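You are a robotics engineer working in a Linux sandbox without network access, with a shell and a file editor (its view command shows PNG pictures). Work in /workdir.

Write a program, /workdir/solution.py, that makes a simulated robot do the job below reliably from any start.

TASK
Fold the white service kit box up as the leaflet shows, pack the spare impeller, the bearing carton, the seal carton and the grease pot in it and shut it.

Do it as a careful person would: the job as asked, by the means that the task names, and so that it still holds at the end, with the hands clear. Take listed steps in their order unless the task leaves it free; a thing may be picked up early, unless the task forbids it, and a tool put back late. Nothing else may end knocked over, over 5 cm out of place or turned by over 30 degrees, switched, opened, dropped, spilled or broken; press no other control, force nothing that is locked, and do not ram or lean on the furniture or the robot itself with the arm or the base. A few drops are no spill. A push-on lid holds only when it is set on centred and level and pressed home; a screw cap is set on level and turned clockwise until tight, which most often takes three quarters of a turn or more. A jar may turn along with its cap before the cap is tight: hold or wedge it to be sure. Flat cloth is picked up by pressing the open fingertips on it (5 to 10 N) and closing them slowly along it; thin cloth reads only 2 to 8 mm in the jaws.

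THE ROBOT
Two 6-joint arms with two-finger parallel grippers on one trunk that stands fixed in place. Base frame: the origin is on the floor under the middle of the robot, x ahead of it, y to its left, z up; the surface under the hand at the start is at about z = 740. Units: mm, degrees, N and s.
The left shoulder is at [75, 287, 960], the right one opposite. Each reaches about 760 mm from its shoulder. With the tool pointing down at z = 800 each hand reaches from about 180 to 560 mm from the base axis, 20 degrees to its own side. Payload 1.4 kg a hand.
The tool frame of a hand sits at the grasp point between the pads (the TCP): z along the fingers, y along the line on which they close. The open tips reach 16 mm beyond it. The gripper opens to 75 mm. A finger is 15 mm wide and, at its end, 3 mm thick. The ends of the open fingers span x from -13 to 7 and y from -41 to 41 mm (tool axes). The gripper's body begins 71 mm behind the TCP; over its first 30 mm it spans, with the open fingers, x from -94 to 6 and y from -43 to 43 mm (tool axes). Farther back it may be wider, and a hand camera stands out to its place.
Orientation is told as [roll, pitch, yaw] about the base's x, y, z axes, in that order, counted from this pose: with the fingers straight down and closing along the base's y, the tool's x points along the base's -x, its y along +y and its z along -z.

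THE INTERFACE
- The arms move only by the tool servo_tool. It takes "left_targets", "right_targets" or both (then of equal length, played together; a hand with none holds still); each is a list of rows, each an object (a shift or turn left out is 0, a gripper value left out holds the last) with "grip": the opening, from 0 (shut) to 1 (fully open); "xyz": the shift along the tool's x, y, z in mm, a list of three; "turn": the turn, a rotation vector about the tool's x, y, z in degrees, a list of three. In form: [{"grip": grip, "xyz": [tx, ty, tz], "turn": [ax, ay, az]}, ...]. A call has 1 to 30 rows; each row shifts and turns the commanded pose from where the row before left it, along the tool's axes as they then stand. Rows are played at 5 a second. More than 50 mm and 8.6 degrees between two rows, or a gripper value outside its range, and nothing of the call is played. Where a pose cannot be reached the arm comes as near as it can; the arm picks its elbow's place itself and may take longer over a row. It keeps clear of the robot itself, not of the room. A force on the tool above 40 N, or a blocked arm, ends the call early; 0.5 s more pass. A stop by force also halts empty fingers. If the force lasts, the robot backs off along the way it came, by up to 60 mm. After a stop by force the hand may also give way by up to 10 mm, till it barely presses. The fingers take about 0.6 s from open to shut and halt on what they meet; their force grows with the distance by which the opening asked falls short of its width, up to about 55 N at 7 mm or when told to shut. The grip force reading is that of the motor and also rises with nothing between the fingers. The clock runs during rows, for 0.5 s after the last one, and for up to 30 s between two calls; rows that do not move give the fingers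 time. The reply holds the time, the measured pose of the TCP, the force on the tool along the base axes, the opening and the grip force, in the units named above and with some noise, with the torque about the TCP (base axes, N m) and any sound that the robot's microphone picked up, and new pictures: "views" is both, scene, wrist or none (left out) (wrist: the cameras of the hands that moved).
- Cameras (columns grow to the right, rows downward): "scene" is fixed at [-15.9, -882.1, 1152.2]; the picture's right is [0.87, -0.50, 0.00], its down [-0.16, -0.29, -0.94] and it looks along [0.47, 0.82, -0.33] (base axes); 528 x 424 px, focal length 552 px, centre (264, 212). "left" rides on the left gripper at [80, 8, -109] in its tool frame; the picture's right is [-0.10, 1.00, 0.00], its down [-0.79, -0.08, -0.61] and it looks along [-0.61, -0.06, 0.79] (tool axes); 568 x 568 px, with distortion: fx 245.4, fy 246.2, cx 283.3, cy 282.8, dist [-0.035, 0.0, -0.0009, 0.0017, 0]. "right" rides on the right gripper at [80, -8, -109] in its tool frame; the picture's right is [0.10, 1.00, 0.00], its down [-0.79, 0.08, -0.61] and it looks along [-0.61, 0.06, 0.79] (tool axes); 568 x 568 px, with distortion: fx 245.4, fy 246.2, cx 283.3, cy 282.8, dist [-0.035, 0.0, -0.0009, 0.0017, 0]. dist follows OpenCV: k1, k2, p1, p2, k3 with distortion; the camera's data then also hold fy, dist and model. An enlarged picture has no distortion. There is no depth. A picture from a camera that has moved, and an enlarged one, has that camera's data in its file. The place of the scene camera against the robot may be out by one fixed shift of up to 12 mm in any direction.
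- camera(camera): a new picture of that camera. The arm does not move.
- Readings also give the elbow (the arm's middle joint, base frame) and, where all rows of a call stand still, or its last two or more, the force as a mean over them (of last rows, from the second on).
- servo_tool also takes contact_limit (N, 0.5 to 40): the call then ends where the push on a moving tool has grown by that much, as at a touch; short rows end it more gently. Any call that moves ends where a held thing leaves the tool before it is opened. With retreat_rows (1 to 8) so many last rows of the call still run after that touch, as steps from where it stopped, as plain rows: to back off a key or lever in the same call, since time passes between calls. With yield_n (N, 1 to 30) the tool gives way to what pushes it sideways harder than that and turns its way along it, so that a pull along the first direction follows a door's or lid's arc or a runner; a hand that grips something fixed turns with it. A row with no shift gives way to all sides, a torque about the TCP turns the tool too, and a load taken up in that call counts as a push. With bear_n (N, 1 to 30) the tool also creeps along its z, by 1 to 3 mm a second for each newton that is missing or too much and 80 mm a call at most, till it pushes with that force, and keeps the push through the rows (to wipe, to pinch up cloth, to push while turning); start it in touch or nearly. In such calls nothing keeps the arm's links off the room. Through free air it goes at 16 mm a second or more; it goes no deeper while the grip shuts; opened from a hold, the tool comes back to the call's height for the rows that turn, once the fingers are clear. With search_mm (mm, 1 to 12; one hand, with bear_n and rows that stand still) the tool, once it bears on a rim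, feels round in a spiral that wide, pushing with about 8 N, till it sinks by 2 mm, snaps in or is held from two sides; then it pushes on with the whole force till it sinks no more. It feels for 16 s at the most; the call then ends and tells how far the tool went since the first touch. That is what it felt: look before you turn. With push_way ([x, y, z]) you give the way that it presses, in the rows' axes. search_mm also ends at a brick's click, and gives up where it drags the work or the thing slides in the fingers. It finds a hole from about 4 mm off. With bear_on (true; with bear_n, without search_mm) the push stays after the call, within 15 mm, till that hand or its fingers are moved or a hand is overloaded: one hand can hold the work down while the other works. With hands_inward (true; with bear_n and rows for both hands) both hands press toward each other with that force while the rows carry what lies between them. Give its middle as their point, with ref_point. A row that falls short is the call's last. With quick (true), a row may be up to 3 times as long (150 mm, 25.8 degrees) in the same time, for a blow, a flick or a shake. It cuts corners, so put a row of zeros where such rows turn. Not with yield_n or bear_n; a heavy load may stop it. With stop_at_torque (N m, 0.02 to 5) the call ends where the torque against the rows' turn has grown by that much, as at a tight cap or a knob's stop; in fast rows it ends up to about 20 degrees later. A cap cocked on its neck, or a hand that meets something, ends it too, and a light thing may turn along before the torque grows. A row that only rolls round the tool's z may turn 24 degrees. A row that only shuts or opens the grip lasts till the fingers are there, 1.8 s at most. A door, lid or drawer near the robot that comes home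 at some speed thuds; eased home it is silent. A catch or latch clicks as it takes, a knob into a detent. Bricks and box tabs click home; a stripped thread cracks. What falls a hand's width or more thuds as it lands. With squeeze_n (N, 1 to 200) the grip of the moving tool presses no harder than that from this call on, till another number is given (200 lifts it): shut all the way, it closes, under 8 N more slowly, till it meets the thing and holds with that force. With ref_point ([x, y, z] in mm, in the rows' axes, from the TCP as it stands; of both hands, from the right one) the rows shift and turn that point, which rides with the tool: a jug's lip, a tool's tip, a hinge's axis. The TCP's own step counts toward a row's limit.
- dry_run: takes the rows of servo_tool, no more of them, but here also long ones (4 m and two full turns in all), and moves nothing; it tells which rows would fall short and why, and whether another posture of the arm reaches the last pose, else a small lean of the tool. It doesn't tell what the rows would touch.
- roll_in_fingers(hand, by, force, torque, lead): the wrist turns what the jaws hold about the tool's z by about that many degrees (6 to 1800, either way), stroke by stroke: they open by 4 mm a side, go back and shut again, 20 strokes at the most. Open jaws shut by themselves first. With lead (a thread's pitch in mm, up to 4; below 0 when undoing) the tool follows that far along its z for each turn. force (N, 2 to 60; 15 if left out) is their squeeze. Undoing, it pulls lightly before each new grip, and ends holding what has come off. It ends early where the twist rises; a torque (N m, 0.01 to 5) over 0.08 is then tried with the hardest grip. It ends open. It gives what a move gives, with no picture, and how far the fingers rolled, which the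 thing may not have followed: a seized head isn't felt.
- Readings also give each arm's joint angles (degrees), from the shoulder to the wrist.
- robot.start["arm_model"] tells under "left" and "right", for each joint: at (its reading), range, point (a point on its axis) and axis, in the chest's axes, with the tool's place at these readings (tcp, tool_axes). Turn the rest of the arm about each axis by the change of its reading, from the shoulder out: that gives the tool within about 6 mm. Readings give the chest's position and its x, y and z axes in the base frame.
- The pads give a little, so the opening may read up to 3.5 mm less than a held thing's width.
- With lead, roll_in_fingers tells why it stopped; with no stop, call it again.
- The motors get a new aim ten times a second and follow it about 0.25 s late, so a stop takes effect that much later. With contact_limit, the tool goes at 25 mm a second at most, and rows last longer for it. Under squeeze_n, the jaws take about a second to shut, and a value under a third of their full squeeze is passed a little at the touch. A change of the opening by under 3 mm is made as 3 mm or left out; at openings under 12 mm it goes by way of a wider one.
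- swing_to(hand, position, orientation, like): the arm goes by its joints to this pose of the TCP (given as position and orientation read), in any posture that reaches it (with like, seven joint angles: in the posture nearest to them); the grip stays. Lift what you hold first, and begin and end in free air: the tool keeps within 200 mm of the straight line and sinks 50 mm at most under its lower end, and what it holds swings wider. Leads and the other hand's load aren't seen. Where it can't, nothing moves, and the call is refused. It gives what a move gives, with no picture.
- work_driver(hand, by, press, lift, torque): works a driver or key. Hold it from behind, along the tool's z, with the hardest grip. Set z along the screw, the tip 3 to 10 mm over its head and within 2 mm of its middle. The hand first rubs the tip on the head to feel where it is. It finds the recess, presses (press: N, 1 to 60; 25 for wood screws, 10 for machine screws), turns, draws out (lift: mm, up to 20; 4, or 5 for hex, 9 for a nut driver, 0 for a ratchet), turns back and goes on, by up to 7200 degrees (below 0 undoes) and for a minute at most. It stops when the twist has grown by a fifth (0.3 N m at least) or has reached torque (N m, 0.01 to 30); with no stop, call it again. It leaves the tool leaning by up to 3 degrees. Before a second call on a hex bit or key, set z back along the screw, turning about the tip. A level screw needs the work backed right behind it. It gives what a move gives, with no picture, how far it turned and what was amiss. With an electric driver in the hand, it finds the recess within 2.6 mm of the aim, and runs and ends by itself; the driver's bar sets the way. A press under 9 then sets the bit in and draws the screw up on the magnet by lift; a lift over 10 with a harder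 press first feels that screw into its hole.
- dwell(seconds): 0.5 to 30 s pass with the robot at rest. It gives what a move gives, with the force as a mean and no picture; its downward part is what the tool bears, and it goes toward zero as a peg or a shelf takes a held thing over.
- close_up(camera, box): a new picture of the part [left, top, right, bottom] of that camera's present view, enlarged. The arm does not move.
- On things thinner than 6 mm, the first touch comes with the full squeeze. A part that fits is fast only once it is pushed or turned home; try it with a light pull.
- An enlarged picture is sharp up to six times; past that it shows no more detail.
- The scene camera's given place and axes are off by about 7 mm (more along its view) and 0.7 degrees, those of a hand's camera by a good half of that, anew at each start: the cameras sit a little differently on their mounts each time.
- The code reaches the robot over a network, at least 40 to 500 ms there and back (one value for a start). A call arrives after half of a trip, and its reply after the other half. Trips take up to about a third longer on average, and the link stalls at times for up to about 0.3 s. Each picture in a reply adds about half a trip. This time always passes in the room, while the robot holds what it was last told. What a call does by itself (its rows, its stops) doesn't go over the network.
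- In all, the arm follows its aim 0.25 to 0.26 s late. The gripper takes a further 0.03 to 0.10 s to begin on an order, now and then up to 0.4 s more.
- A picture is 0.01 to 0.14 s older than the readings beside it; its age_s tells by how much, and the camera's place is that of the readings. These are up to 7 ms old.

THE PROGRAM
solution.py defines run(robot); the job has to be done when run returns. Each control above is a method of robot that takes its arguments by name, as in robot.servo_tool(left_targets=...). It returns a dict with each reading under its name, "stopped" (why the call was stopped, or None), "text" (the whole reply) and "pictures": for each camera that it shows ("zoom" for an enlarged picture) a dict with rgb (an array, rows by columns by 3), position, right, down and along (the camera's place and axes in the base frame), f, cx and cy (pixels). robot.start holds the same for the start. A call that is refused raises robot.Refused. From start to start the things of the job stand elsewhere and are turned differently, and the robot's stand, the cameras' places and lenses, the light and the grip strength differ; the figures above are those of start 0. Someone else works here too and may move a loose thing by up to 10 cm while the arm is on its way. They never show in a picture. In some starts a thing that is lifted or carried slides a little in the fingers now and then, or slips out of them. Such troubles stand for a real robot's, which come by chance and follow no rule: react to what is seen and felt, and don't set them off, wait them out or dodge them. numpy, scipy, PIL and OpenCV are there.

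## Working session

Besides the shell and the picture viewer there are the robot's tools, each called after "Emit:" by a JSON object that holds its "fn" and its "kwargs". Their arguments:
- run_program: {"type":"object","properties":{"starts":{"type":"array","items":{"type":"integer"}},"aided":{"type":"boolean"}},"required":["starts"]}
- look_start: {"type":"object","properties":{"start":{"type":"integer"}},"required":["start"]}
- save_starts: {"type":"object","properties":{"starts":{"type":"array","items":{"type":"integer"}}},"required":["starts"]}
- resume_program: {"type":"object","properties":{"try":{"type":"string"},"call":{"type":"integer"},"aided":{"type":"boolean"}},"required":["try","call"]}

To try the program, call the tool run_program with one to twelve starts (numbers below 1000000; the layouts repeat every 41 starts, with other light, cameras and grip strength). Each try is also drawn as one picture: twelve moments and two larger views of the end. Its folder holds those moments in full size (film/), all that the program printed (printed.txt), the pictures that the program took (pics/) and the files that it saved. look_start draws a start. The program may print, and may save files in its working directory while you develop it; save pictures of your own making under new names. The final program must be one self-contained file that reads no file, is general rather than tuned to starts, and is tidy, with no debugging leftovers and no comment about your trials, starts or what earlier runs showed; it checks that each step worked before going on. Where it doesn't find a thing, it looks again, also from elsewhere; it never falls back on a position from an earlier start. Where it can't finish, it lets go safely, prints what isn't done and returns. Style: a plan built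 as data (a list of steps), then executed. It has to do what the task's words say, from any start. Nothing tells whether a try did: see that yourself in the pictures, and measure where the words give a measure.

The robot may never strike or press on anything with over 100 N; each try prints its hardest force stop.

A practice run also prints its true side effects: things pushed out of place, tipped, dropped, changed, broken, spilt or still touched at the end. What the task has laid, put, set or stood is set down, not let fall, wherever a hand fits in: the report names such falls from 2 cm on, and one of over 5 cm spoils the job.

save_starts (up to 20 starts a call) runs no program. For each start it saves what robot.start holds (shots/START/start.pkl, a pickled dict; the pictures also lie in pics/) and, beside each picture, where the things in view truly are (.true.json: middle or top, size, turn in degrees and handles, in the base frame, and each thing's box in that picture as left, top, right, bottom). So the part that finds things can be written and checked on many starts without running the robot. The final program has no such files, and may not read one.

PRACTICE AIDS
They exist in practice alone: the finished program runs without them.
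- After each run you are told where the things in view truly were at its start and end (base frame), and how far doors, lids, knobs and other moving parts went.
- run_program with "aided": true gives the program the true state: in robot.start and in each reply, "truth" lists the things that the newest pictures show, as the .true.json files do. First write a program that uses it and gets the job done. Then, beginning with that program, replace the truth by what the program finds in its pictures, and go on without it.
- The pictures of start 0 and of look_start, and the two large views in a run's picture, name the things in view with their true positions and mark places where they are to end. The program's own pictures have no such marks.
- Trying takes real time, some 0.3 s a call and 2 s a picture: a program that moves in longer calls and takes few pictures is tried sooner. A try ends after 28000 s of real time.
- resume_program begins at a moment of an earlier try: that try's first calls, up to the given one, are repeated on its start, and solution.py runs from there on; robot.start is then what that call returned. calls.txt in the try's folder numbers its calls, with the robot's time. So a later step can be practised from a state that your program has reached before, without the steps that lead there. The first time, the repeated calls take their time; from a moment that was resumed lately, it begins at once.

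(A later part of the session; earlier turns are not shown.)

Emit:
{"fn": "run_program", "kwargs": {"starts": [1,32,9,20,27,39,19,12,42,73,50,68], "aided": true}}

```text
start 1: the program ran to its end; ended at 738 s after 315 calls; force stops 0; side effects: none; picture: runs/082_start1/film.png
truly, at the start (base frame, mm): white service kit box middle [303.0, 37.0, 741.0], turned 160.0 degrees; spare impeller middle [312.0, 327.0, 749.0], turned 17.0 degrees; white service kit box inside top [302.0, 35.0, 743.0], turned 160.0 degrees; bearing carton middle [402.0, 371.0, 748.0], turned 163.0 degrees; seal carton middle [394.0, -254.0, 749.0], turned -134.0 degrees; grease pot middle [491.0, -368.0, 749.0], turned -115.0 degrees; white service kit box inner wall middle [360.0, 196.0, 741.0], turned to -0.0 degrees (shut 90.0, open 0.0); white service kit box wall top middle [351.0, 170.0, 741.0], turned to -0.0 degrees (shut 90.0, open 0.0); white service kit box left back ear middle [380.0, -110.0, 741.0], turned to 0.0 degrees (shut 90.0, open 0.0); white service kit box front wall middle [341.0, 143.0, 741.0], turned to -0.0 degrees (shut 90.0, open 0.0); white service kit box back wall middle [265.0, -69.0, 741.0], turned to -0.0 degrees (shut 90.0, open 0.0); white service kit box left lid wing middle [333.0, -210.0, 741.0], turned to 0.0 degrees (shut 90.0, open 0.0); white service kit box lid middle [229.0, -169.0, 741.0], turned to 0.0 degrees (shut 90.0, open 0.0); white service kit box left front ear middle [456.0, 101.0, 741.0], turned to -0.0 degrees (shut 90.0, open 0.0); white service kit box right front ear middle [226.0, 184.0, 741.0], turned to -0.0 degrees (shut 90.0, open 0.0); white service kit box left side middle [418.0, -5.0,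 741.0], turned to 0.0 degrees (shut 90.0, open 0.0)
truly, at the end (base frame, mm): white service kit box middle [406.0, -98.0, 741.0], turned -169.0 degrees; spare impeller middle [312.0, 327.0, 749.0], turned 17.0 degrees; white service kit box inside top [406.0, -99.0, 743.0], turned -169.0 degrees; bearing carton middle [402.0, 371.0, 748.0], turned 163.0 degrees; white service kit box right back ear middle [329.0, -227.0, 767.0], turned to -1.0 degrees (shut 90.0, open 0.0); white service kit box right lid wing middle [340.0, -338.0, 742.0], turned to 0.2 degrees (shut 90.0, open 0.0); white service kit box lid middle [449.0, -313.0, 742.0], turned to -0.0 degrees (shut 90.0, open 0.0); white service kit box right side middle [308.0, -117.0, 767.0], turned to 82.7 degrees (shut 90.0, open 0.0); white service kit box back wall middle [428.0, -208.0, 742.0], turned to 0.0 degrees (shut 90.0, open 0.0); white service kit box lid flap middle [469.0, -413.0, 742.0], turned to 0.4 degrees (shut 90.0, open 0.0); white service kit box left lid wing middle [559.0, -294.0, 742.0], turned to 0.2 degrees (shut 90.0, open 0.0); white service kit box inner wall middle [372.0, 69.0, 742.0], turned to -0.0 degrees (shut 90.0, open 0.0); white service kit box left back ear middle [547.0, -183.0, 742.0], turned to 0.2 degrees (shut 90.0, open 0.0); white service kit box right front ear middle [285.0, -7.0, 767.0], turned to -1.0 degrees (shut 90.0, open 0.0); white service kit box wall top middle [378.0, 41.0, 742.0], turned to 0.5 degrees (shut 90.0, open 0.0); white service kit box front wall middle [383.0, 13.0, 742.0], turned to 0.1 degrees (shut 90.0, open 0.0)
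truly, parts that move: white service kit box inner wall turns from 90 (shut) to 0 (open) degrees: -0 at the start, -0 to -0 on the way, -0 at the end; white service kit box wall top turns from 90 (shut) to 0 (open) degrees: -0 at the start, -0 to 0.6 on the way, 0.5 at the end; white service kit box left back ear turns from 90 (shut) to 0 (open) degrees: 0 at the start, 0 to 0.3 on the way, 0.2 at the end; white service kit box front wall turns from 90 (shut) to 0 (open) degrees: -0 at the start, -0.1 to 0.1 on the way, 0.1 at the end; white service kit box back wall turns from 90 (shut) to 0 (open) degrees: -0 at the start, -0.2 to -0 on the way, 0 at the end; white service kit box left lid wing turns from 90 (shut) to 0 (open) degrees: 0 at the start, 0 to 0.2 on the way, 0.2 at the end; white service kit box lid turns from 90 (shut) to 0 (open) degrees: 0 at the start, 0 to 0.1 on the way, -0 at the end; white service kit box left front ear turns from 90 (shut) to 0 (open) degrees: -0 at the start, -0 to 0.2 on the way, 0.2 at the end

start 32: the program ran to its end; ended at 557 s after 255 calls; force stops 0; side effects: none; picture: runs/082_start32/film.png
truly, at the start (base frame, mm): white service kit box middle [359.0, -86.0, 741.0], turned 10.0 degrees; spare impeller middle [505.0, 233.0, 749.0], turned 146.0 degrees; white service kit box inside top [359.0, -84.0, 743.0], turned 10.0 degrees; bearing carton middle [475.0, 395.0, 748.0], turned 79.0 degrees; seal carton middle [357.0, -470.0, 749.0], turned 140.0 degrees; grease pot middle [283.0, -484.0, 749.0], turned -81.0 degrees; white service kit box lid middle [321.0, 130.0, 741.0], turned to 0.0 degrees (shut 90.0, open 0.0); white service kit box back wall middle [340.0, 25.0, 741.0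], turned to -0.0 degrees (shut 90.0, open 0.0); white service kit box right lid wing middle [430.0, 153.0, 741.0], turned to 0.0 degrees (shut 90.0, open 0.0); white service kit box left lid wing middle [210.0, 114.0, 741.0], turned to 0.0 degrees (shut 90.0, open 0.0); white service kit box lid flap middle [303.0, 231.0, 741.0], turned to 0.0 degrees (shut 90.0, open 0.0); white service kit box right back ear middle [460.0, 46.0, 741.0], turned to 0.0 degrees (shut 90.0, open 0.0); white service kit box left back ear middle [220.0, 3.0, 741.0], turned to 0.0 degrees (shut 90.0, open 0.0); white service kit box left front ear middle [259.0, -218.0, 741.0], turned to -0.0 degrees (shut 90.0, open 0.0); white service kit box left side middle [239.0, -107.0, 741.0], turned to 0.0 degrees (shut 90.0, open 0.0); white service kit box front wall middle [379.0, -196.0, 741.0], turned to -0.0 degrees (shut 90.0, open 0.0)
truly, at the end (base frame, mm): white service kit box middle [386.0, -175.0, 741.0], turned 24.0 degrees; spare impeller middle [356.0, 440.0, 749.0], turned 175.0 degrees; white service kit box inside top [386.0, -173.0, 743.0], turned 24.0 degrees; bearing carton middle [475.0, 395.0, 748.0], turned 79.0 degrees; seal carton middle [423.0, -522.0, 749.0], turned 119.0 degrees; grease pot middle [283.0, -484.0, 749.0], turned -81.0 degrees; white service kit box left front ear middle [339.0, -319.0, 767.0], turned to -6.9 degrees (shut 90.0, open 0.0); white service kit box left side middle [296.0, -215.0, 767.0], turned to 84.6 degrees (shut 90.0, open 0.0); white service kit box front wall middle [432.0, -277.0, 742.0], turned to 0.0 degrees (shut 90.0, open 0.0); white service kit box wall top middle [444.0, -304.0, 742.0], turned to 0.4 degrees (shut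 90.0, open 0.0); white service kit box inner wall middle [456.0, -329.0, 742.0], turned to -0.0 degrees (shut 90.0, open 0.0); white service kit box left back ear middle [247.0, -115.0, 767.0], turned to -6.9 degrees (shut 90.0, open 0.0); white service kit box lid flap middle [255.0, 119.0, 742.0], turned to 0.2 degrees (shut 90.0, open 0.0); white service kit box back wall middle [340.0, -72.0, 742.0], turned to 0.1 degrees (shut 90.0, open 0.0); white service kit box right lid wing middle [397.0, 74.0, 742.0], turned to 0.2 degrees (shut 90.0, open 0.0); white service kit box right front ear middle [544.0, -227.0, 742.0], turned to 0.1 degrees (shut 90.0, open 0.0)
truly, parts that move: white service kit box lid turns from 90 (shut) to 0 (open) degrees: 0 at the start, -0.2 to 0.1 on the way, -0.2 at the end; white service kit box back wall turns from 90 (shut) to 0 (open) degrees: -0 at the start, -0.1 to 0.2 on the way, 0.1 at the end; white service kit box right lid wing turns from 90 (shut) to 0 (open) degrees: 0 at the start, 0 to 0.2 on the way, 0.2 at the end; white service kit box left lid wing turns from 90 (shut) to 0 (open) degrees: 0 at the start, 0 to 0.1 on the way, 0.1 at the end; white service kit box lid flap turns from 90 (shut) to 0 (open) degrees: 0 at the start, 0 to 0.3 on the way, 0.2 at the end; white service kit box right back ear turns from 90 (shut) to 0 (open) degrees: 0 at the start, 0 to 0.2 on the way, 0.2 at the end; white service kit box left back ear turns from 90 (shut) to 0 (open) degrees: 0 at the start, -19.2 to 0 on the way, -6.9 at the end; white service kit box left front ear turns from 90 (shut) to 0 (open) degrees: -0 at the start, -19.2 to -0 on the way, -6.9 at the end

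start 9: the program ran to its end; ended at 469 s after 219 calls; force stops 1, the hardest at 40 N; side effects: none; picture: runs/082_start9/film.png
truly, at the start (base frame, mm): white service kit box middle [279.0, 80.0, 741.0], turned 161.0 degrees; spare impeller middle [522.0, 451.0, 749.0], turned 126.0 degrees; white service kit box inside top [279.0, 78.0, 743.0], turned 161.0 degrees; bearing carton middle [294.0, 429.0, 748.0], turned 76.0 degrees; seal carton middle [505.0, -390.0, 749.0], turned -115.0 degrees; grease pot middle [458.0, -271.0, 749.0], turned -111.0 degrees; white service kit box wall top middle [326.0, 213.0, 741.0], turned to -0.0 degrees (shut 90.0, open 0.0); white service kit box inner wall middle [335.0, 240.0, 741.0], turned to -0.0 degrees (shut 90.0, open 0.0); white service kit box front wall middle [316.0, 186.0, 741.0], turned to -0.0 degrees (shut 90.0, open 0.0); white service kit box left front ear middle [431.0, 146.0, 741.0], turned to -0.0 degrees (shut 90.0, open 0.0); white service kit box left side middle [394.0, 40.0, 741.0], turned to 0.0 degrees (shut 90.0, open 0.0); white service kit box back wall middle [242.0, -26.0, 741.0], turned to -0.0 degrees (shut 90.0, open 0.0); white service kit box right front ear middle [201.0, 226.0, 741.0], turned to -0.0 degrees (shut 90.0, open 0.0); white service kit box lid middle [207.0, -127.0, 741.0], turned to -0.0 degrees (shut 90.0, open 0.0); white service kit box left back ear middle [358.0, -66.0, 741.0], turned to 0.0 degrees (shut 90.0, open 0.0); white service kit box left lid wing middle [311.0, -167.0, 741.0], turned to 0.0 degrees (shut 90.0, open 0.0)
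truly, at the end (base frame, mm): white service kit box middle [386.0, 28.0, 742.0], turned 164.0 degrees; spare impeller middle [522.0, 451.0, 749.0], turned 126.0 degrees; white service kit box inside top [385.0, 26.0, 743.0], turned 164.0 degrees; bearing carton middle [294.0, 429.0, 748.0], turned 76.0 degrees; seal carton middle [505.0, -390.0, 749.0], turned -115.0 degrees; grease pot middle [363.0, -451.0, 749.0], turned 71.0 degrees; white service kit box lid flap middle [295.0, -281.0, 742.0], turned to 0.5 degrees (shut 90.0, open 0.0); white service kit box right front ear middle [319.0, 165.0, 767.0], turned to -7.1 degrees (shut 90.0, open 0.0); white service kit box lid middle [324.0, -182.0, 742.0], turned to -0.1 degrees (shut 90.0, open 0.0); white service kit box right lid wing middle [216.0, -154.0, 742.0], turned to 0.2 degrees (shut 90.0, open 0.0); white service kit box left lid wing middle [430.0, -217.0, 742.0], turned to 0.3 degrees (shut 90.0, open 0.0); white service kit box inner wall middle [433.0, 191.0, 742.0], turned to -0.0 degrees (shut 90.0, open 0.0); white service kit box wall top middle [425.0, 163.0, 742.0], turned to 0.8 degrees (shut 90.0, open 0.0); white service kit box front wall middle [417.0, 136.0, 742.0], turned to -0.0 degrees (shut 90.0, open 0.0); white service kit box right side middle [291.0, 56.0, 767.0], turned to 84.5 degrees (shut 90.0, open 0.0); white service kit box right back ear middle [256.0, -50.0, 767.0], turned to -7.1 degrees (shut 90.0, open 0.0)
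truly, parts that move: white service kit box wall top turns from 90 (shut) to 0 (open) degrees: -0 at the start, -0 to 0.9 on the way, 0.8 at the end; white service kit box inner wall turns from 90 (shut) to 0 (open) degrees: -0 at the start, -0 to -0 on the way, -0 at the end; white service kit box front wall turns from 90 (shut) to 0 (open) degrees: -0 at the start, -0.1 to 0.2 on the way, -0 at the end; white service kit box left front ear turns from 90 (shut) to 0 (open) degrees: -0 at the start, -0 to 0.2 on the way, 0.2 at the end; white service kit box left side turns from 90 (shut) to 0 (open) degrees: 0 at the start, 0 to 0.1 on the way, 0.1 at the end; white service kit box back wall turns from 90 (shut) to 0 (open) degrees: -0 at the start, -0.1 to 0.2 on the way, 0.1 at the end; white service kit box right front ear turns from 90 (shut) to 0 (open) degrees: -0 at the start, -20 to -0 on the way, -7.1 at the end; white service kit box lid turns from 90 (shut) to 0 (open) degrees: -0 at the start, -0.2 to 0.1 on the way, -0.1 at the end

start 20: the program ran to its end; ended at 299 s after 143 calls; force stops 0; side effects: none; picture: runs/082_start20/film.png
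truly, at the start (base frame, mm): white service kit box middle [311.0, -22.0, 741.0], turned -177.0 degrees; spare impeller middle [272.0, 350.0, 749.0], turned -12.0 degrees; white service kit box inside top [311.0, -24.0, 743.0], turned -177.0 degrees; bearing carton middle [393.0, 259.0, 748.0], turned 96.0 degrees; seal carton middle [593.0, -341.0, 749.0], turned -1.0 degrees; grease pot middle [295.0, -496.0, 749.0], turned -10.0 degrees; white service kit box front wall middle [305.0, 90.0, 741.0], turned to -0.0 degrees (shut 90.0, open 0.0); white service kit box wall top middle [303.0, 119.0, 741.0], turned to -0.0 degrees (shut 90.0, open 0.0); white service kit box lid middle [322.0, -241.0, 741.0], turned to 0.0 degrees (shut 90.0, open 0.0); white service kit box left lid wing middle [434.0, -239.0, 741.0], turned to 0.0 degrees (shut 90.0, open 0.0); white service kit box inner wall middle [302.0, 147.0, 741.0], turned to -0.0 degrees (shut 90.0, open 0.0); white service kit box lid flap middle [328.0, -344.0, 741.0], turned to 0.0 degrees (shut 90.0, open 0.0); white service kit box left front ear middle [427.0, 96.0, 741.0], turned to -0.0 degrees (shut 90.0, open 0.0); white service kit box right front ear middle [183.0, 83.0, 741.0], turned to -0.0 degrees (shut 90.0, open 0.0); white service kit box left side middle [433.0, -16.0, 741.0], turned to 0.0 degrees (shut 90.0, open 0.0); white service kit box back wall middle [317.0, -135.0, 741.0], turned to -0.0 degrees (shut 90.0, open 0.0)
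truly, at the end (base frame, mm): white service kit box middle [418.0, 4.0, 741.0], turned -177.0 degrees; spare impeller middle [272.0, 350.0, 749.0], turned -12.0 degrees; white service kit box inside top [418.0, 2.0, 743.0], turned -177.0 degrees; bearing carton middle [361.0, 445.0, 748.0], turned 152.0 degrees; seal carton middle [434.0, -493.0, 749.0], turned -60.0 degrees; grease pot middle [295.0, -496.0, 749.0], turned -10.0 degrees; white service kit box right lid wing middle [320.0, -225.0, 742.0], turned to 0.2 degrees (shut 90.0, open 0.0); white service kit box lid flap middle [438.0, -318.0, 742.0], turned to 0.1 degrees (shut 90.0, open 0.0); white service kit box right back ear middle [325.0, -114.0, 767.0], turned to -0.7 degrees (shut 90.0, open 0.0); white service kit box lid middle [431.0, -215.0, 742.0], turned to -0.1 degrees (shut 90.0, open 0.0); white service kit box right front ear middle [312.0, 110.0, 767.0], turned to -0.8 degrees (shut 90.0, open 0.0); white service kit box inner wall middle [408.0, 173.0, 742.0], turned to -0.0 degrees (shut 90.0, open 0.0); white service kit box wall top middle [410.0, 145.0, 742.0], turned to 0.5 degrees (shut 90.0, open 0.0); white service kit box front wall middle [412.0, 116.0, 742.0], turned to 0.0 degrees (shut 90.0, open 0.0); white service kit box back wall middle [425.0, -108.0, 742.0], turned to 0.1 degrees (shut 90.0, open 0.0); white service kit box left lid wing middle [543.0, -212.0, 742.0], turned to 0.1 degrees (shut 90.0, open 0.0)
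truly, parts that move: white service kit box front wall turns from 90 (shut) to 0 (open) degrees: -0 at the start, -0 to 0.1 on the way, 0 at the end; white service kit box wall top turns from 90 (shut) to 0 (open) degrees: -0 at the start, -0 to 0.6 on the way, 0.5 at the end; white service kit box lid turns from 90 (shut) to 0 (open) degrees: 0 at the start, -0.2 to 0.1 on the way, -0.1 at the end; white service kit box left lid wing turns from 90 (shut) to 0 (open) degrees: 0 at the start, 0 to 0.1 on the way, 0.1 at the end; white service kit box inner wall turns from 90 (shut) to 0 (open) degrees: -0 at the start, -0 to -0 on the way, -0 at the end; white service kit box lid flap turns from 90 (shut) to 0 (open) degrees: 0 at the start, 0 to 0.1 on the way, 0.1 at the end; white service kit box left front ear turns from 90 (shut) to 0 (open) degrees: -0 at the start, -0 to 0.1 on the way, 0.1 at the end; white service kit box right front ear turns from 90 (shut) to 0 (open) degrees: -0 at the start, -13.8 to 0.1 on the way, -0.8 at the end

start 27: the program ran to its end; ended at 325 s after 153 calls; force stops 0; side effects: none; picture: runs/082_start27/film.png
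truly, at the start (base frame, mm): white service kit box middle [363.0, -40.0, 741.0], turned 149.0 degrees; spare impeller middle [333.0, 351.0, 749.0], turned 171.0 degrees; white service kit box inside top [363.0, -41.0, 743.0], turned 149.0 degrees; bearing carton middle [326.0, 264.0, 748.0], turned -76.0 degrees; seal carton middle [560.0, -447.0, 749.0], turned -130.0 degrees; grease pot middle [546.0, -217.0, 749.0], turned 90.0 degrees; white service kit box right front ear middle [316.0, 119.0, 741.0], turned to -0.0 degrees (shut 90.0, open 0.0); white service kit box right side middle [259.0, 23.0, 741.0], turned to 0.0 degrees (shut 90.0, open 0.0); white service kit box front wall middle [421.0, 57.0, 741.0], turned to -0.0 degrees (shut 90.0, open 0.0); white service kit box wall top middle [436.0, 81.0, 741.0], turned to -0.0 degrees (shut 90.0, open 0.0); white service kit box left back ear middle [411.0, -198.0, 741.0], turned to 0.0 degrees (shut 90.0, open 0.0); white service kit box back wall middle [306.0, -136.0, 741.0], turned to -0.0 degrees (shut 90.0, open 0.0); white service kit box left lid wing middle [345.0, -288.0, 741.0], turned to 0.0 degrees (shut 90.0, open 0.0); white service kit box inner wall middle [450.0, 106.0, 741.0], turned to -0.0 degrees (shut 90.0, open 0.0); white service kit box lid middle [251.0, -228.0, 741.0], turned to 0.0 degrees (shut 90.0, open 0.0); white service kit box left side middle [468.0, -102.0, 741.0], turned to 0.0 degrees (shut 90.0, open 0.0)
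truly, at the end (base frame, mm): white service kit box middle [416.0, 32.0, 741.0], turned -167.0 degrees; spare impeller middle [333.0, 351.0, 749.0], turned 171.0 degrees; white service kit box inside top [417.0, 31.0, 743.0], turned -167.0 degrees; bearing carton middle [389.0, 441.0, 748.0], turned 91.0 degrees; seal carton middle [560.0, -447.0, 749.0], turned -130.0 degrees; grease pot middle [361.0, -499.0, 749.0], turned -149.0 degrees; white service kit box right lid wing middle [356.0, -209.0, 742.0], turned to 0.8 degrees (shut 90.0, open 0.0); white service kit box inner wall middle [380.0, 198.0, 742.0], turned to -0.0 degrees (shut 90.0, open 0.0); white service kit box right front ear middle [294.0, 120.0, 767.0], turned to -3.1 degrees (shut 90.0, open 0.0); white service kit box wall top middle [386.0, 170.0, 742.0], turned to 0.6 degrees (shut 90.0, open 0.0); white service kit box right back ear middle [342.0, -99.0, 767.0], turned to -2.9 degrees (shut 90.0, open 0.0); white service kit box front wall middle [392.0, 142.0, 742.0], turned to 0.0 degrees (shut 90.0, open 0.0); white service kit box lid flap middle [486.0, -282.0, 742.0], turned to 0.3 degrees (shut 90.0, open 0.0); white service kit box lid middle [464.0, -182.0, 742.0], turned to -0.1 degrees (shut 90.0, open 0.0); white service kit box left front ear middle [511.0, 169.0, 742.0], turned to 0.1 degrees (shut 90.0, open 0.0); white service kit box right side middle [320.0, 11.0, 767.0], turned to 83.8 degrees (shut 90.0, open 0.0)
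truly, parts that move: white service kit box right front ear turns from 90 (shut) to 0 (open) degrees: -0 at the start, -15.8 to 0.1 on the way, -3.1 at the end; white service kit box right side turns from 90 (shut) to 0 (open) degrees: 0 at the start, 0 to 141.9 on the way, 83.8 at the end; white service kit box front wall turns from 90 (shut) to 0 (open) degrees: -0 at the start, -0.1 to 0.1 on the way, 0 at the end; white service kit box wall top turns from 90 (shut) to 0 (open) degrees: -0 at the start, -0 to 0.6 on the way, 0.6 at the end; white service kit box left back ear turns from 90 (shut) to 0 (open) degrees: 0 at the start, 0 to 0.2 on the way, 0.2 at the end; white service kit box back wall turns from 90 (shut) to 0 (open) degrees: -0 at the start, -0.1 to 0.1 on the way, 0.1 at the end; white service kit box left lid wing turns from 90 (shut) to 0 (open) degrees: 0 at the start, 0 to 0.2 on the way, 0.2 at the end; white service kit box inner wall turns from 90 (shut) to 0 (open) degrees: -0 at the start, -0 to -0 on the way, -0 at the end

start 39: the program ran to its end; ended at 227 s after 111 calls; force stops 0; side effects: none; picture: runs/082_start39/film.png
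truly, at the start (base frame, mm): white service kit box middle [362.0, 41.0, 741.0], turned 175.0 degrees; spare impeller middle [386.0, 339.0, 749.0], turned 108.0 degrees; white service kit box inside top [362.0, 39.0, 743.0], turned 175.0 degrees; bearing carton middle [623.0, 296.0, 748.0], turned -7.0 degrees; seal carton middle [351.0, -364.0, 749.0], turned -164.0 degrees; grease pot middle [486.0, -484.0, 749.0], turned 64.0 degrees; white service kit box lid middle [341.0, -178.0, 741.0], turned to 0.0 degrees (shut 90.0, open 0.0); white service kit box front wall middle [373.0, 152.0, 741.0], turned to -0.0 degrees (shut 90.0, open 0.0); white service kit box right side middle [241.0, 52.0, 741.0], turned to 0.0 degrees (shut 90.0, open 0.0); white service kit box back wall middle [352.0, -71.0, 741.0], turned to -0.0 degrees (shut 90.0, open 0.0); white service kit box right front ear middle [251.0, 164.0, 741.0], turned to -0.0 degrees (shut 90.0, open 0.0); white service kit box left lid wing middle [452.0, -192.0, 741.0], turned to 0.0 degrees (shut 90.0, open 0.0); white service kit box wall top middle [376.0, 181.0, 741.0], turned to -0.0 degrees (shut 90.0, open 0.0); white service kit box lid flap middle [332.0, -280.0, 741.0], turned to 0.0 degrees (shut 90.0, open 0.0); white service kit box inner wall middle [378.0, 209.0, 741.0], turned to -0.0 degrees (shut 90.0, open 0.0); white service kit box right lid wing middle [230.0, -170.0, 741.0], turned to 0.0 degrees (shut 90.0, open 0.0)
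truly, at the end (base frame, mm): white service kit box middle [418.0, 37.0, 741.0], turned 172.0 degrees; spare impeller middle [386.0, 339.0, 749.0], turned 108.0 degrees; white service kit box inside top [418.0, 36.0, 743.0], turned 172.0 degrees; bearing carton middle [623.0, 296.0, 748.0], turned -7.0 degrees; seal carton middle [347.0, -442.0, 749.0], turned -179.0 degrees; grease pot middle [486.0, -484.0, 749.0], turned 64.0 degrees; white service kit box lid flap middle [375.0, -281.0, 742.0], turned to 0.1 degrees (shut 90.0, open 0.0); white service kit box right front ear middle [330.0, 163.0, 766.0], turned to -9.4 degrees (shut 90.0, open 0.0); white service kit box right lid wing middle [277.0, -168.0, 742.0], turned to 0.1 degrees (shut 90.0, open 0.0); white service kit box lid middle [388.0, -180.0, 742.0], turned to -0.1 degrees (shut 90.0, open 0.0); white service kit box inner wall middle [441.0, 205.0, 742.0], turned to -0.0 degrees (shut 90.0, open 0.0); white service kit box wall top middle [437.0, 177.0, 742.0], turned to 0.5 degrees (shut 90.0, open 0.0); white service kit box front wall middle [433.0, 149.0, 742.0], turned to 0.0 degrees (shut 90.0, open 0.0); white service kit box right back ear middle [300.0, -59.0, 766.0], turned to -9.5 degrees (shut 90.0, open 0.0); white service kit box left lid wing middle [499.0, -198.0, 742.0], turned to 0.1 degrees (shut 90.0, open 0.0); white service kit box right side middle [320.0, 51.0, 767.0], turned to 84.7 degrees (shut 90.0, open 0.0)
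truly, parts that move: white service kit box lid turns from 90 (shut) to 0 (open) degrees: 0 at the start, -0.1 to 0.1 on the way, -0.1 at the end; white service kit box front wall turns from 90 (shut) to 0 (open) degrees: -0 at the start, -0 to 0.2 on the way, 0 at the end; white service kit box right side turns from 90 (shut) to 0 (open) degrees: 0 at the start, 0 to 144.2 on the way, 84.7 at the end; white service kit box back wall turns from 90 (shut) to 0 (open) degrees: -0 at the start, -0.1 to 0.2 on the way, 0.1 at the end; white service kit box right front ear turns from 90 (shut) to 0 (open) degrees: -0 at the start, -22.8 to 0.1 on the way, -9.4 at the end; white service kit box left lid wing turns from 90 (shut) to 0 (open) degrees: 0 at the start, 0 to 0.1 on the way, 0.1 at the end; white service kit box wall top turns from 90 (shut) to 0 (open) degrees: -0 at the start, -0 to 0.6 on the way, 0.5 at the end; white service kit box lid flap turns from 90 (shut) to 0 (open) degrees: 0 at the start, 0 to 0.1 on the way, 0.1 at the end

start 19: the program ran to its end; ended at 255 s after 126 calls; force stops 0; side effects: none; picture: runs/082_start19/film.png
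truly, at the start (base frame, mm): white service kit box middle [507.0, 74.0, 741.0], turned -171.0 degrees; spare impeller middle [546.0, 373.0, 749.0], turned -80.0 degrees; white service kit box inside top [507.0, 73.0, 743.0], turned -171.0 degrees; bearing carton middle [683.0, 306.0, 748.0], turned 131.0 degrees; seal carton middle [603.0, -396.0, 749.0], turned 13.0 degrees; grease pot middle [607.0, -314.0, 749.0], turned 91.0 degrees; white service kit box inner wall middle [481.0, 242.0, 741.0], turned to -0.0 degrees (shut 90.0, open 0.0); white service kit box lid flap middle [557.0, -244.0, 741.0], turned to 0.0 degrees (shut 90.0, open 0.0); white service kit box right lid wing middle [432.0, -163.0, 741.0], turned to 0.0 degrees (shut 90.0, open 0.0); white service kit box wall top middle [485.0, 214.0, 741.0], turned to -0.0 degrees (shut 90.0, open 0.0); white service kit box right front ear middle [369.0, 166.0, 741.0], turned to -0.0 degrees (shut 90.0, open 0.0); white service kit box front wall middle [490.0, 185.0, 741.0], turned to -0.0 degrees (shut 90.0, open 0.0)
truly, at the end (base frame, mm): white service kit box middle [468.0, 40.0, 741.0], turned -178.0 degrees; spare impeller middle [559.0, 319.0, 749.0], turned -75.0 degrees; white service kit box inside top [468.0, 38.0, 743.0], turned -178.0 degrees; bearing carton middle [402.0, 442.0, 748.0], turned 61.0 degrees; seal carton middle [603.0, -396.0, 749.0], turned 13.0 degrees; grease pot middle [394.0, -471.0, 749.0], turned 60.0 degrees; white service kit box right lid wing middle [362.0, -186.0, 742.0], turned to 0.3 degrees (shut 90.0, open 0.0); white service kit box right front ear middle [364.0, 149.0, 767.0], turned to -1.0 degrees (shut 90.0, open 0.0); white service kit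 box lid flap middle [477.0, -282.0, 742.0], turned to 0.2 degrees (shut 90.0, open 0.0); white service kit box inner wall middle [463.0, 209.0, 742.0], turned to -0.0 degrees (shut 90.0, open 0.0); white service kit box right back ear middle [371.0, -75.0, 767.0], turned to -1.0 degrees (shut 90.0, open 0.0); white service kit box lid middle [474.0, -180.0, 742.0], turned to -0.0 degrees (shut 90.0, open 0.0); white service kit box wall top middle [463.0, 181.0, 742.0], turned to 0.5 degrees (shut 90.0, open 0.0); white service kit box front wall middle [464.0, 152.0, 742.0], turned to 0.0 degrees (shut 90.0, open 0.0); white service kit box right side middle [368.0, 37.0, 767.0], turned to 83.1 degrees (shut 90.0, open 0.0); white service kit box back wall middle [471.0, -73.0, 742.0], turned to 0.0 degrees (shut 90.0, open 0.0)
truly, parts that move: white service kit box inner wall turns from 90 (shut) to 0 (open) degrees: -0 at the start, -0 to -0 on the way, -0 at the end; white service kit box lid flap turns from 90 (shut) to 0 (open) degrees: 0 at the start, 0 to 0.2 on the way, 0.2 at the end; white service kit box right lid wing turns from 90 (shut) to 0 (open) degrees: 0 at the start, 0 to 0.3 on the way, 0.3 at the end; white service kit box wall top turns from 90 (shut) to 0 (open) degrees: -0 at the start, -0 to 0.5 on the way, 0.5 at the end; white service kit box right front ear turns from 90 (shut) to 0 (open) degrees: -0 at the start, -12.8 to -0 on the way, -1 at the end; white service kit box front wall turns from 90 (shut) to 0 (open) degrees: -0 at the start, -0.1 to 0.1 on the way, 0 at the end; white service kit box left front ear turns from 90 (shut) to 0 (open) degrees: -0 at the start, -0 to 0.1 on the way, 0.1 at the end; white service kit box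 right side turns from 90 (shut) to 0 (open) degrees: 0 at the start, -0.1 to 140.8 on the way, 83.1 at the end

start 12: the program ran to its end; ended at 233 s after 113 calls; force stops 0; side effects: none; picture: runs/082_start12/film.png
truly, at the start (base frame, mm): white service kit box middle [493.0, 14.0, 741.0], turned 175.0 degrees; spare impeller middle [663.0, 334.0, 749.0], turned -111.0 degrees; white service kit box inside top [493.0, 13.0, 743.0], turned 175.0 degrees; bearing carton middle [490.0, 362.0, 748.0], turned 89.0 degrees; seal carton middle [587.0, -373.0, 749.0], turned 68.0 degrees; grease pot middle [706.0, -292.0, 749.0], turned -3.0 degrees; white service kit box right front ear middle [380.0, 136.0, 741.0], turned to -0.0 degrees (shut 90.0, open 0.0); white service kit box right side middle [371.0, 24.0, 741.0], turned to 0.0 degrees (shut 90.0, open 0.0); white service kit box front wall middle [502.0, 126.0, 741.0], turned to -0.0 degrees (shut 90.0, open 0.0); white service kit box wall top middle [504.0, 155.0, 741.0], turned to -0.0 degrees (shut 90.0, open 0.0); white service kit box inner wall middle [506.0, 183.0, 741.0], turned to -0.0 degrees (shut 90.0, open 0.0); white service kit box right back ear middle [362.0, -87.0, 741.0], turned to 0.0 degrees (shut 90.0, open 0.0); white service kit box lid flap middle [467.0, -306.0, 741.0], turned to 0.0 degrees (shut 90.0, open 0.0); white service kit box back wall middle [484.0, -98.0, 741.0], turned to -0.0 degrees (shut 90.0, open 0.0); white service kit box right lid wing middle [363.0, -199.0, 741.0], turned to 0.0 degrees (shut 90.0, open 0.0); white service kit box left front ear middle [623.0, 117.0, 741.0], turned to -0.0 degrees (shut 90.0, open 0.0)
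truly, at the end (base frame, mm): white service kit box middle [426.0, 34.0, 741.0], turned 178.0 degrees; spare impeller middle [663.0, 334.0, 749.0], turned -111.0 degrees; white service kit box inside top [425.0, 32.0, 743.0], turned 178.0 degrees; bearing carton middle [490.0, 362.0, 748.0], turned 89.0 degrees; seal carton middle [501.0, -426.0, 749.0], turned 39.0 degrees; grease pot middle [706.0, -292.0, 749.0], turned -3.0 degrees; white service kit box right front ear middle [325.0, 148.0, 767.0], turned to -11.5 degrees (shut 90.0, open 0.0); white service kit box lid flap middle [416.0, -288.0, 742.0], turned to 0.2 degrees (shut 90.0, open 0.0); white service kit box right lid wing middle [307.0, -186.0, 742.0], turned to 0.2 degrees (shut 90.0, open 0.0); white service kit box inner wall middle [430.0, 203.0, 742.0], turned to -0.0 degrees (shut 90.0, open 0.0); white service kit box lid middle [419.0, -186.0, 742.0], turned to -0.0 degrees (shut 90.0, open 0.0); white service kit box wall top middle [430.0, 175.0, 742.0], turned to 0.3 degrees (shut 90.0, open 0.0); white service kit box right back ear middle [318.0, -75.0, 767.0], turned to -11.5 degrees (shut 90.0, open 0.0); white service kit box front wall middle [429.0, 146.0, 742.0], turned to 0.0 degrees (shut 90.0, open 0.0); white service kit box right side middle [327.0, 36.0, 767.0], turned to 86.1 degrees (shut 90.0, open 0.0); white service kit box left lid wing middle [531.0, -192.0, 742.0], turned to 0.1 degrees (shut 90.0, open 0.0)
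truly, parts that move: white service kit box right front ear turns from 90 (shut) to 0 (open) degrees: -0 at the start, -26.9 to 0.1 on the way, -11.5 at the end; white service kit box right side turns from 90 (shut) to 0 (open) degrees: 0 at the start, 0 to 145.9 on the way, 86.1 at the end; white service kit box front wall turns from 90 (shut) to 0 (open) degrees: -0 at the start, -0 to -0 on the way, 0 at the end; white service kit box wall top turns from 90 (shut) to 0 (open) degrees: -0 at the start, -0 to 0.3 on the way, 0.3 at the end; white service kit box inner wall turns from 90 (shut) to 0 (open) degrees: -0 at the start, -0 to -0 on the way, -0 at the end; white service kit box right back ear turns from 90 (shut) to 0 (open) degrees: 0 at the start, -26.9 to 0 on the way, -11.5 at the end; white service kit box lid flap turns from 90 (shut) to 0 (open) degrees: 0 at the start, 0 to 0.2 on the way, 0.2 at the end; white service kit box back wall turns from 90 (shut) to 0 (open) degrees: -0 at the start, -0.1 to -0 on the way, 0 at the end

start 42: the program ran to its end; ended at 607 s after 301 calls; force stops 1, the hardest at 40 N; side effects: none; picture: runs/082_start42/film.png
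truly, at the start (base frame, mm): white service kit box middle [303.0, 37.0, 741.0], turned 160.0 degrees; spare impeller middle [312.0, 327.0, 749.0], turned 17.0 degrees; white service kit box inside top [302.0, 35.0, 743.0], turned 160.0 degrees; bearing carton middle [402.0, 371.0, 748.0], turned 163.0 degrees; seal carton middle [394.0, -254.0, 749.0], turned -134.0 degrees; grease pot middle [491.0, -368.0, 749.0], turned -115.0 degrees; white service kit box inner wall middle [360.0, 196.0, 741.0], turned to -0.0 degrees (shut 90.0, open 0.0); white service kit box wall top middle [351.0, 170.0, 741.0], turned to -0.0 degrees (shut 90.0, open 0.0); white service kit box front wall middle [341.0, 143.0, 741.0], turned to -0.0 degrees (shut 90.0, open 0.0); white service kit box left back ear middle [380.0, -110.0, 741.0], turned to 0.0 degrees (shut 90.0, open 0.0); white service kit box back wall middle [265.0, -69.0, 741.0], turned to -0.0 degrees (shut 90.0, open 0.0); white service kit box right front ear middle [226.0, 184.0, 741.0], turned to -0.0 degrees (shut 90.0, open 0.0); white service kit box left lid wing middle [333.0, -210.0, 741.0], turned to 0.0 degrees (shut 90.0, open 0.0); white service kit box lid middle [229.0, -169.0, 741.0], turned to 0.0 degrees (shut 90.0, open 0.0); white service kit box left front ear middle [456.0, 101.0, 741.0], turned to -0.0 degrees (shut 90.0, open 0.0); white service kit box left side middle [418.0, -5.0, 741.0], turned to 0.0 degrees (shut 90.0, open 0.0)
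truly, at the end (base frame, mm): white service kit box middle [408.0, -103.0, 741.0], turned -162.0 degrees; spare impeller middle [312.0, 327.0, 749.0], turned 17.0 degrees; white service kit box inside top [408.0, -104.0, 743.0], turned -162.0 degrees; bearing carton middle [402.0, 371.0, 748.0], turned 163.0 degrees; seal carton middle [328.0, -543.0, 749.0], turned -179.0 degrees; grease pot middle [427.0, -541.0, 749.0], turned 6.0 degrees; white service kit box right back ear middle [346.0, -239.0, 767.0], turned to -0.7 degrees (shut 90.0, open 0.0); white service kit box right lid wing middle [369.0, -349.0, 742.0], turned to 0.2 degrees (shut 90.0, open 0.0); white service kit box right side middle [312.0, -133.0, 767.0], turned to 82.3 degrees (shut 90.0, open 0.0); white service kit box lid middle [474.0, -312.0, 742.0], turned to -0.0 degrees (shut 90.0, open 0.0); white service kit box back wall middle [442.0, -210.0, 742.0], turned to 0.0 degrees (shut 90.0, open 0.0); white service kit box lid flap middle [505.0, -409.0, 742.0], turned to 0.1 degrees (shut 90.0, open 0.0); white service kit box inner wall middle [356.0, 59.0, 742.0], turned to -0.0 degrees (shut 90.0, open 0.0); white service kit box right front ear middle [278.0, -26.0, 767.0], turned to -0.7 degrees (shut 90.0, open 0.0); white service kit box left lid wing middle [582.0, -281.0, 742.0], turned to 0.2 degrees (shut 90.0, open 0.0); white service kit box wall top middle [365.0, 32.0, 742.0], turned to 0.5 degrees (shut 90.0, open 0.0)
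truly, parts that move: white service kit box inner wall turns from 90 (shut) to 0 (open) degrees: -0 at the start, -0 to -0 on the way, -0 at the end; white service kit box wall top turns from 90 (shut) to 0 (open) degrees: -0 at the start, -0 to 0.5 on the way, 0.5 at the end; white service kit box front wall turns from 90 (shut) to 0 (open) degrees: -0 at the start, -0.1 to 0.2 on the way, 0 at the end; white service kit box left back ear turns from 90 (shut) to 0 (open) degrees: 0 at the start, 0 to 0.1 on the way, 0 at the end; white service kit box back wall turns from 90 (shut) to 0 (open) degrees: -0 at the start, -0.1 to 0.2 on the way, 0 at the end; white service kit box right front ear turns from 90 (shut) to 0 (open) degrees: -0 at the start, -10.4 to -0 on the way, -0.7 at the end; white service kit box left lid wing turns from 90 (shut) to 0 (open) degrees: 0 at the start, 0 to 0.3 on the way, 0.2 at the end; white service kit box lid turns from 90 (shut) to 0 (open) degrees: 0 at the start, -0.1 to 0.1 on the way, -0 at the end

start 73: the program ran to its end; ended at 441 s after 213 calls; force stops 0; side effects: none; picture: runs/082_start73/film.png
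truly, at the start (base frame, mm): white service kit box middle [359.0, -86.0, 741.0], turned 10.0 degrees; spare impeller middle [505.0, 233.0, 749.0], turned 146.0 degrees; white service kit box inside top [359.0, -84.0, 743.0], turned 10.0 degrees; bearing carton middle [475.0, 395.0, 748.0], turned 79.0 degrees; seal carton middle [357.0, -470.0, 749.0], turned 140.0 degrees; grease pot middle [283.0, -484.0, 749.0], turned -81.0 degrees; white service kit box front wall middle [379.0, -196.0, 741.0], turned to -0.0 degrees (shut 90.0, open 0.0); white service kit box wall top middle [384.0, -225.0, 741.0], turned to -0.0 degrees (shut 90.0, open 0.0); white service kit box inner wall middle [389.0, -253.0, 741.0], turned to -0.0 degrees (shut 90.0, open 0.0); white service kit box left front ear middle [259.0, -218.0, 741.0], turned to -0.0 degrees (shut 90.0, open 0.0); white service kit box left side middle [239.0, -107.0, 741.0], turned to 0.0 degrees (shut 90.0, open 0.0); white service kit box left lid wing middle [210.0, 114.0, 741.0], turned to 0.0 degrees (shut 90.0, open 0.0); white service kit box lid middle [321.0, 130.0, 741.0], turned to 0.0 degrees (shut 90.0, open 0.0); white service kit box back wall middle [340.0, 25.0, 741.0], turned to -0.0 degrees (shut 90.0, open 0.0); white service kit box right front ear middle [499.0, -175.0, 741.0], turned to -0.0 degrees (shut 90.0, open 0.0); white service kit box left back ear middle [220.0, 3.0, 741.0], turned to 0.0 degrees (shut 90.0, open 0.0)
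truly, at the end (base frame, mm): white service kit box middle [386.0, -174.0, 742.0], turned 24.0 degrees; spare impeller middle [356.0, 443.0, 749.0], turned 145.0 degrees; white service kit box inside top [385.0, -173.0, 743.0], turned 24.0 degrees; bearing carton middle [475.0, 395.0, 748.0], turned 79.0 degrees; seal carton middle [422.0, -499.0, 749.0], turned 0.0 degrees; grease pot middle [283.0, -484.0, 749.0], turned -81.0 degrees; white service kit box left front ear middle [337.0, -318.0, 767.0], turned to -6.7 degrees (shut 90.0, open 0.0); white service kit box left side middle [295.0, -214.0, 767.0], turned to 84.4 degrees (shut 90.0, open 0.0); white service kit box front wall middle [431.0, -277.0, 742.0], turned to -0.0 degrees (shut 90.0, open 0.0); white service kit box wall top middle [442.0, -304.0, 742.0], turned to 0.4 degrees (shut 90.0, open 0.0); white service kit box inner wall middle [454.0, -330.0, 742.0], turned to -0.0 degrees (shut 90.0, open 0.0); white service kit box left back ear middle [248.0, -113.0, 767.0], turned to -6.7 degrees (shut 90.0, open 0.0); white service kit box lid flap middle [258.0, 121.0, 742.0], turned to 0.2 degrees (shut 90.0, open 0.0); white service kit box back wall middle [341.0, -71.0, 742.0], turned to 0.1 degrees (shut 90.0, open 0.0); white service kit box right front ear middle [543.0, -229.0, 742.0], turned to 0.0 degrees (shut 90.0, open 0.0); white service kit box right lid wing middle [400.0, 74.0, 742.0], turned to 0.1 degrees (shut 90.0, open 0.0)
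truly, parts that move: white service kit box front wall turns from 90 (shut) to 0 (open) degrees: -0 at the start, -0.1 to 0.2 on the way, -0 at the end; white service kit box wall top turns from 90 (shut) to 0 (open) degrees: -0 at the start, -0 to 0.4 on the way, 0.4 at the end; white service kit box inner wall turns from 90 (shut) to 0 (open) degrees: -0 at the start, -0 to -0 on the way, -0 at the end; white service kit box left front ear turns from 90 (shut) to 0 (open) degrees: -0 at the start, -18.8 to -0 on the way, -6.7 at the end; white service kit box left side turns from 90 (shut) to 0 (open) degrees: 0 at the start, -0.1 to 143 on the way, 84.4 at the end; white service kit box left lid wing turns from 90 (shut) to 0 (open) degrees: 0 at the start, 0 to 0.1 on the way, 0.1 at the end; white service kit box lid turns from 90 (shut) to 0 (open) degrees: 0 at the start, -0.2 to 0.1 on the way, -0.1 at the end; white service kit box back wall turns from 90 (shut) to 0 (open) degrees: -0 at the start, -0.1 to 0.2 on the way, 0.1 at the end

start 50: the program ran to its end; ended at 248 s after 103 calls; force stops 0; side effects: none; picture: runs/082_start50/film.png
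truly, at the start (base frame, mm): white service kit box middle [279.0, 80.0, 741.0], turned 161.0 degrees; spare impeller middle [522.0, 451.0, 749.0], turned 126.0 degrees; white service kit box inside top [279.0, 78.0, 743.0], turned 161.0 degrees; bearing carton middle [294.0, 429.0, 748.0], turned 76.0 degrees; seal carton middle [505.0, -390.0, 749.0], turned -115.0 degrees; grease pot middle [458.0, -271.0, 749.0], turned -111.0 degrees; white service kit box back wall middle [242.0, -26.0, 741.0], turned to -0.0 degrees (shut 90.0, open 0.0); white service kit box left back ear middle [358.0, -66.0, 741.0], turned to 0.0 degrees (shut 90.0, open 0.0); white service kit box lid middle [207.0, -127.0, 741.0], turned to -0.0 degrees (shut 90.0, open 0.0); white service kit box left lid wing middle [311.0, -167.0, 741.0], turned to 0.0 degrees (shut 90.0, open 0.0); white service kit box front wall middle [316.0, 186.0, 741.0], turned to -0.0 degrees (shut 90.0, open 0.0); white service kit box wall top middle [326.0, 213.0, 741.0], turned to -0.0 degrees (shut 90.0, open 0.0); white service kit box left side middle [394.0, 40.0, 741.0], turned to 0.0 degrees (shut 90.0, open 0.0); white service kit box inner wall middle [335.0, 240.0, 741.0], turned to -0.0 degrees (shut 90.0, open 0.0); white service kit box right front ear middle [201.0, 226.0, 741.0], turned to -0.0 degrees (shut 90.0, open 0.0); white service kit box right side middle [164.0, 120.0, 741.0], turned to -0.0 degrees (shut 90.0, open 0.0)
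truly, at the end (base frame, mm): white service kit box middle [391.0, 62.0, 742.0], turned 161.0 degrees; spare impeller middle [522.0, 451.0, 749.0], turned 126.0 degrees; white service kit box inside top [391.0, 61.0, 743.0], turned 161.0 degrees; bearing carton middle [294.0, 429.0, 748.0], turned 76.0 degrees; seal carton middle [505.0, -390.0, 749.0], turned -115.0 degrees; grease pot middle [355.0, -451.0, 749.0], turned 98.0 degrees; white service kit box right front ear middle [331.0, 202.0, 767.0], turned to -6.9 degrees (shut 90.0, open 0.0); white service kit box lid flap middle [286.0, -242.0, 741.0], turned to 0.0 degrees (shut 90.0, open 0.0); white service kit box lid middle [320.0, -145.0, 742.0], turned to -0.1 degrees (shut 90.0, open 0.0); white service kit box right side middle [298.0, 95.0, 767.0], turned to 84.4 degrees (shut 90.0, open 0.0); white service kit box inner wall middle [447.0, 223.0, 742.0], turned to -0.0 degrees (shut 90.0, open 0.0); white service kit box wall top middle [438.0, 196.0, 742.0], turned to 0.6 degrees (shut 90.0, open 0.0); white service kit box left lid wing middle [424.0, -185.0, 742.0], turned to 0.3 degrees (shut 90.0, open 0.0); white service kit box front wall middle [428.0, 169.0, 742.0], turned to -0.0 degrees (shut 90.0, open 0.0); white service kit box right lid wing middle [213.0, -111.0, 742.0], turned to 0.3 degrees (shut 90.0, open 0.0); white service kit box back wall middle [355.0, -44.0, 742.0], turned to 0.1 degrees (shut 90.0, open 0.0)
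truly, parts that move: white service kit box back wall turns from 90 (shut) to 0 (open) degrees: -0 at the start, -0 to 0.1 on the way, 0.1 at the end; white service kit box left back ear turns from 90 (shut) to 0 (open) degrees: 0 at the start, 0 to 0.1 on the way, 0.1 at the end; white service kit box lid turns from 90 (shut) to 0 (open) degrees: -0 at the start, -0.1 to 0.1 on the way, -0.1 at the end; white service kit box left lid wing turns from 90 (shut) to 0 (open) degrees: 0 at the start, 0 to 0.3 on the way, 0.3 at the end; white service kit box front wall turns from 90 (shut) to 0 (open) degrees: -0 at the start, -0.1 to 0.1 on the way, -0 at the end; white service kit box wall top turns from 90 (shut) to 0 (open) degrees: -0 at the start, -0 to 0.6 on the way, 0.6 at the end; white service kit box left side turns from 90 (shut) to 0 (open) degrees: 0 at the start, 0 to 0.1 on the way, 0.1 at the end; white service kit box inner wall turns from 90 (shut) to 0 (open) degrees: -0 at the start, -0 to -0 on the way, -0 at the end

start 68: the program ran to its end; ended at 576 s after 227 calls; force stops 0; side effects: none; picture: runs/082_start68/film.png
truly, at the start (base frame, mm): white service kit box middle [363.0, -40.0, 741.0], turned 149.0 degrees; spare impeller middle [333.0, 351.0, 749.0], turned 171.0 degrees; white service kit box inside top [363.0, -41.0, 743.0], turned 149.0 degrees; bearing carton middle [326.0, 264.0, 748.0], turned -76.0 degrees; seal carton middle [560.0, -447.0, 749.0], turned -130.0 degrees; grease pot middle [546.0, -217.0, 749.0], turned 90.0 degrees; white service kit box right front ear middle [316.0, 119.0, 741.0], turned to -0.0 degrees (shut 90.0, open 0.0); white service kit box inner wall middle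 [450.0, 106.0, 741.0], turned to -0.0 degrees (shut 90.0, open 0.0); white service kit box wall top middle [436.0, 81.0, 741.0], turned to -0.0 degrees (shut 90.0, open 0.0); white service kit box front wall middle [421.0, 57.0, 741.0], turned to -0.0 degrees (shut 90.0, open 0.0); white service kit box right side middle [259.0, 23.0, 741.0], turned to 0.0 degrees (shut 90.0, open 0.0); white service kit box back wall middle [306.0, -136.0, 741.0], turned to -0.0 degrees (shut 90.0, open 0.0); white service kit box lid middle [251.0, -228.0, 741.0], turned to 0.0 degrees (shut 90.0, open 0.0); white service kit box left back ear middle [411.0, -198.0, 741.0], turned to 0.0 degrees (shut 90.0, open 0.0); white service kit box left lid wing middle [345.0, -288.0, 741.0], turned to 0.0 degrees (shut 90.0, open 0.0); white service kit box right back ear middle [201.0, -73.0, 741.0], turned to 0.0 degrees (shut 90.0, open 0.0)
truly, at the end (base frame, mm): white service kit box middle [401.0, 33.0, 741.0], turned -171.0 degrees; spare impeller middle [333.0, 351.0, 749.0], turned 171.0 degrees; white service kit box inside top [401.0, 32.0, 743.0], turned -171.0 degrees; bearing carton middle [364.0, 467.0, 748.0], turned 91.0 degrees; seal carton middle [560.0, -447.0, 749.0], turned -130.0 degrees; grease pot middle [365.0, -499.0, 749.0], turned -149.0 degrees; white service kit box right lid wing middle [324.0, -204.0, 742.0], turned to 0.8 degrees (shut 90.0, open 0.0); white service kit box inner wall middle [375.0, 201.0, 742.0], turned to -0.0 degrees (shut 90.0, open 0.0); white service kit box right front ear middle [281.0, 128.0, 767.0], turned to -12.2 degrees (shut 90.0, open 0.0); white service kit box lid flap middle [450.0, -285.0, 742.0], turned to 0.3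 degrees (shut 90.0, open 0.0); white service kit box wall top middle [380.0, 173.0, 742.0], turned to 0.6 degrees (shut 90.0, open 0.0); white service kit box front wall middle [384.0, 144.0, 742.0], turned to 0.0 degrees (shut 90.0, open 0.0); white service kit box lid middle [435.0, -183.0, 742.0], turned to -0.0 degrees (shut 90.0, open 0.0); white service kit box right back ear middle [315.0, -92.0, 767.0], turned to -12.2 degrees (shut 90.0, open 0.0); white service kit box left front ear middle [505.0, 163.0, 742.0], turned to 0.1 degrees (shut 90.0, open 0.0); white service kit box right side middle [304.0, 19.0, 767.0], turned to 86.6 degrees (shut 90.0, open 0.0)
truly, parts that move: white service kit box right front ear turns from 90 (shut) to 0 (open) degrees: -0 at the start, -27.7 to 0.1 on the way, -12.2 at the end; white service kit box inner wall turns from 90 (shut) to 0 (open) degrees: -0 at the start, -0 to -0 on the way, -0 at the end; white service kit box wall top turns from 90 (shut) to 0 (open) degrees: -0 at the start, -0 to 0.7 on the way, 0.6 at the end; white service kit box front wall turns from 90 (shut) to 0 (open) degrees: -0 at the start, -0 to 0.1 on the way, 0 at the end; white service kit box right side turns from 90 (shut) to 0 (open) degrees: 0 at the start, 0 to 146.2 on the way, 86.6 at the end; white service kit box back wall turns from 90 (shut) to 0 (open) degrees: -0 at the start, -0.1 to 0.1 on the way, 0 at the end; white service kit box lid turns from 90 (shut) to 0 (open) degrees: 0 at the start, -0.1 to 0.1 on the way, -0 at the end; white service kit box left back ear turns from 90 (shut) to 0 (open) degrees: 0 at the start, 0 to 0.3 on the way, 0.3 at the end
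```

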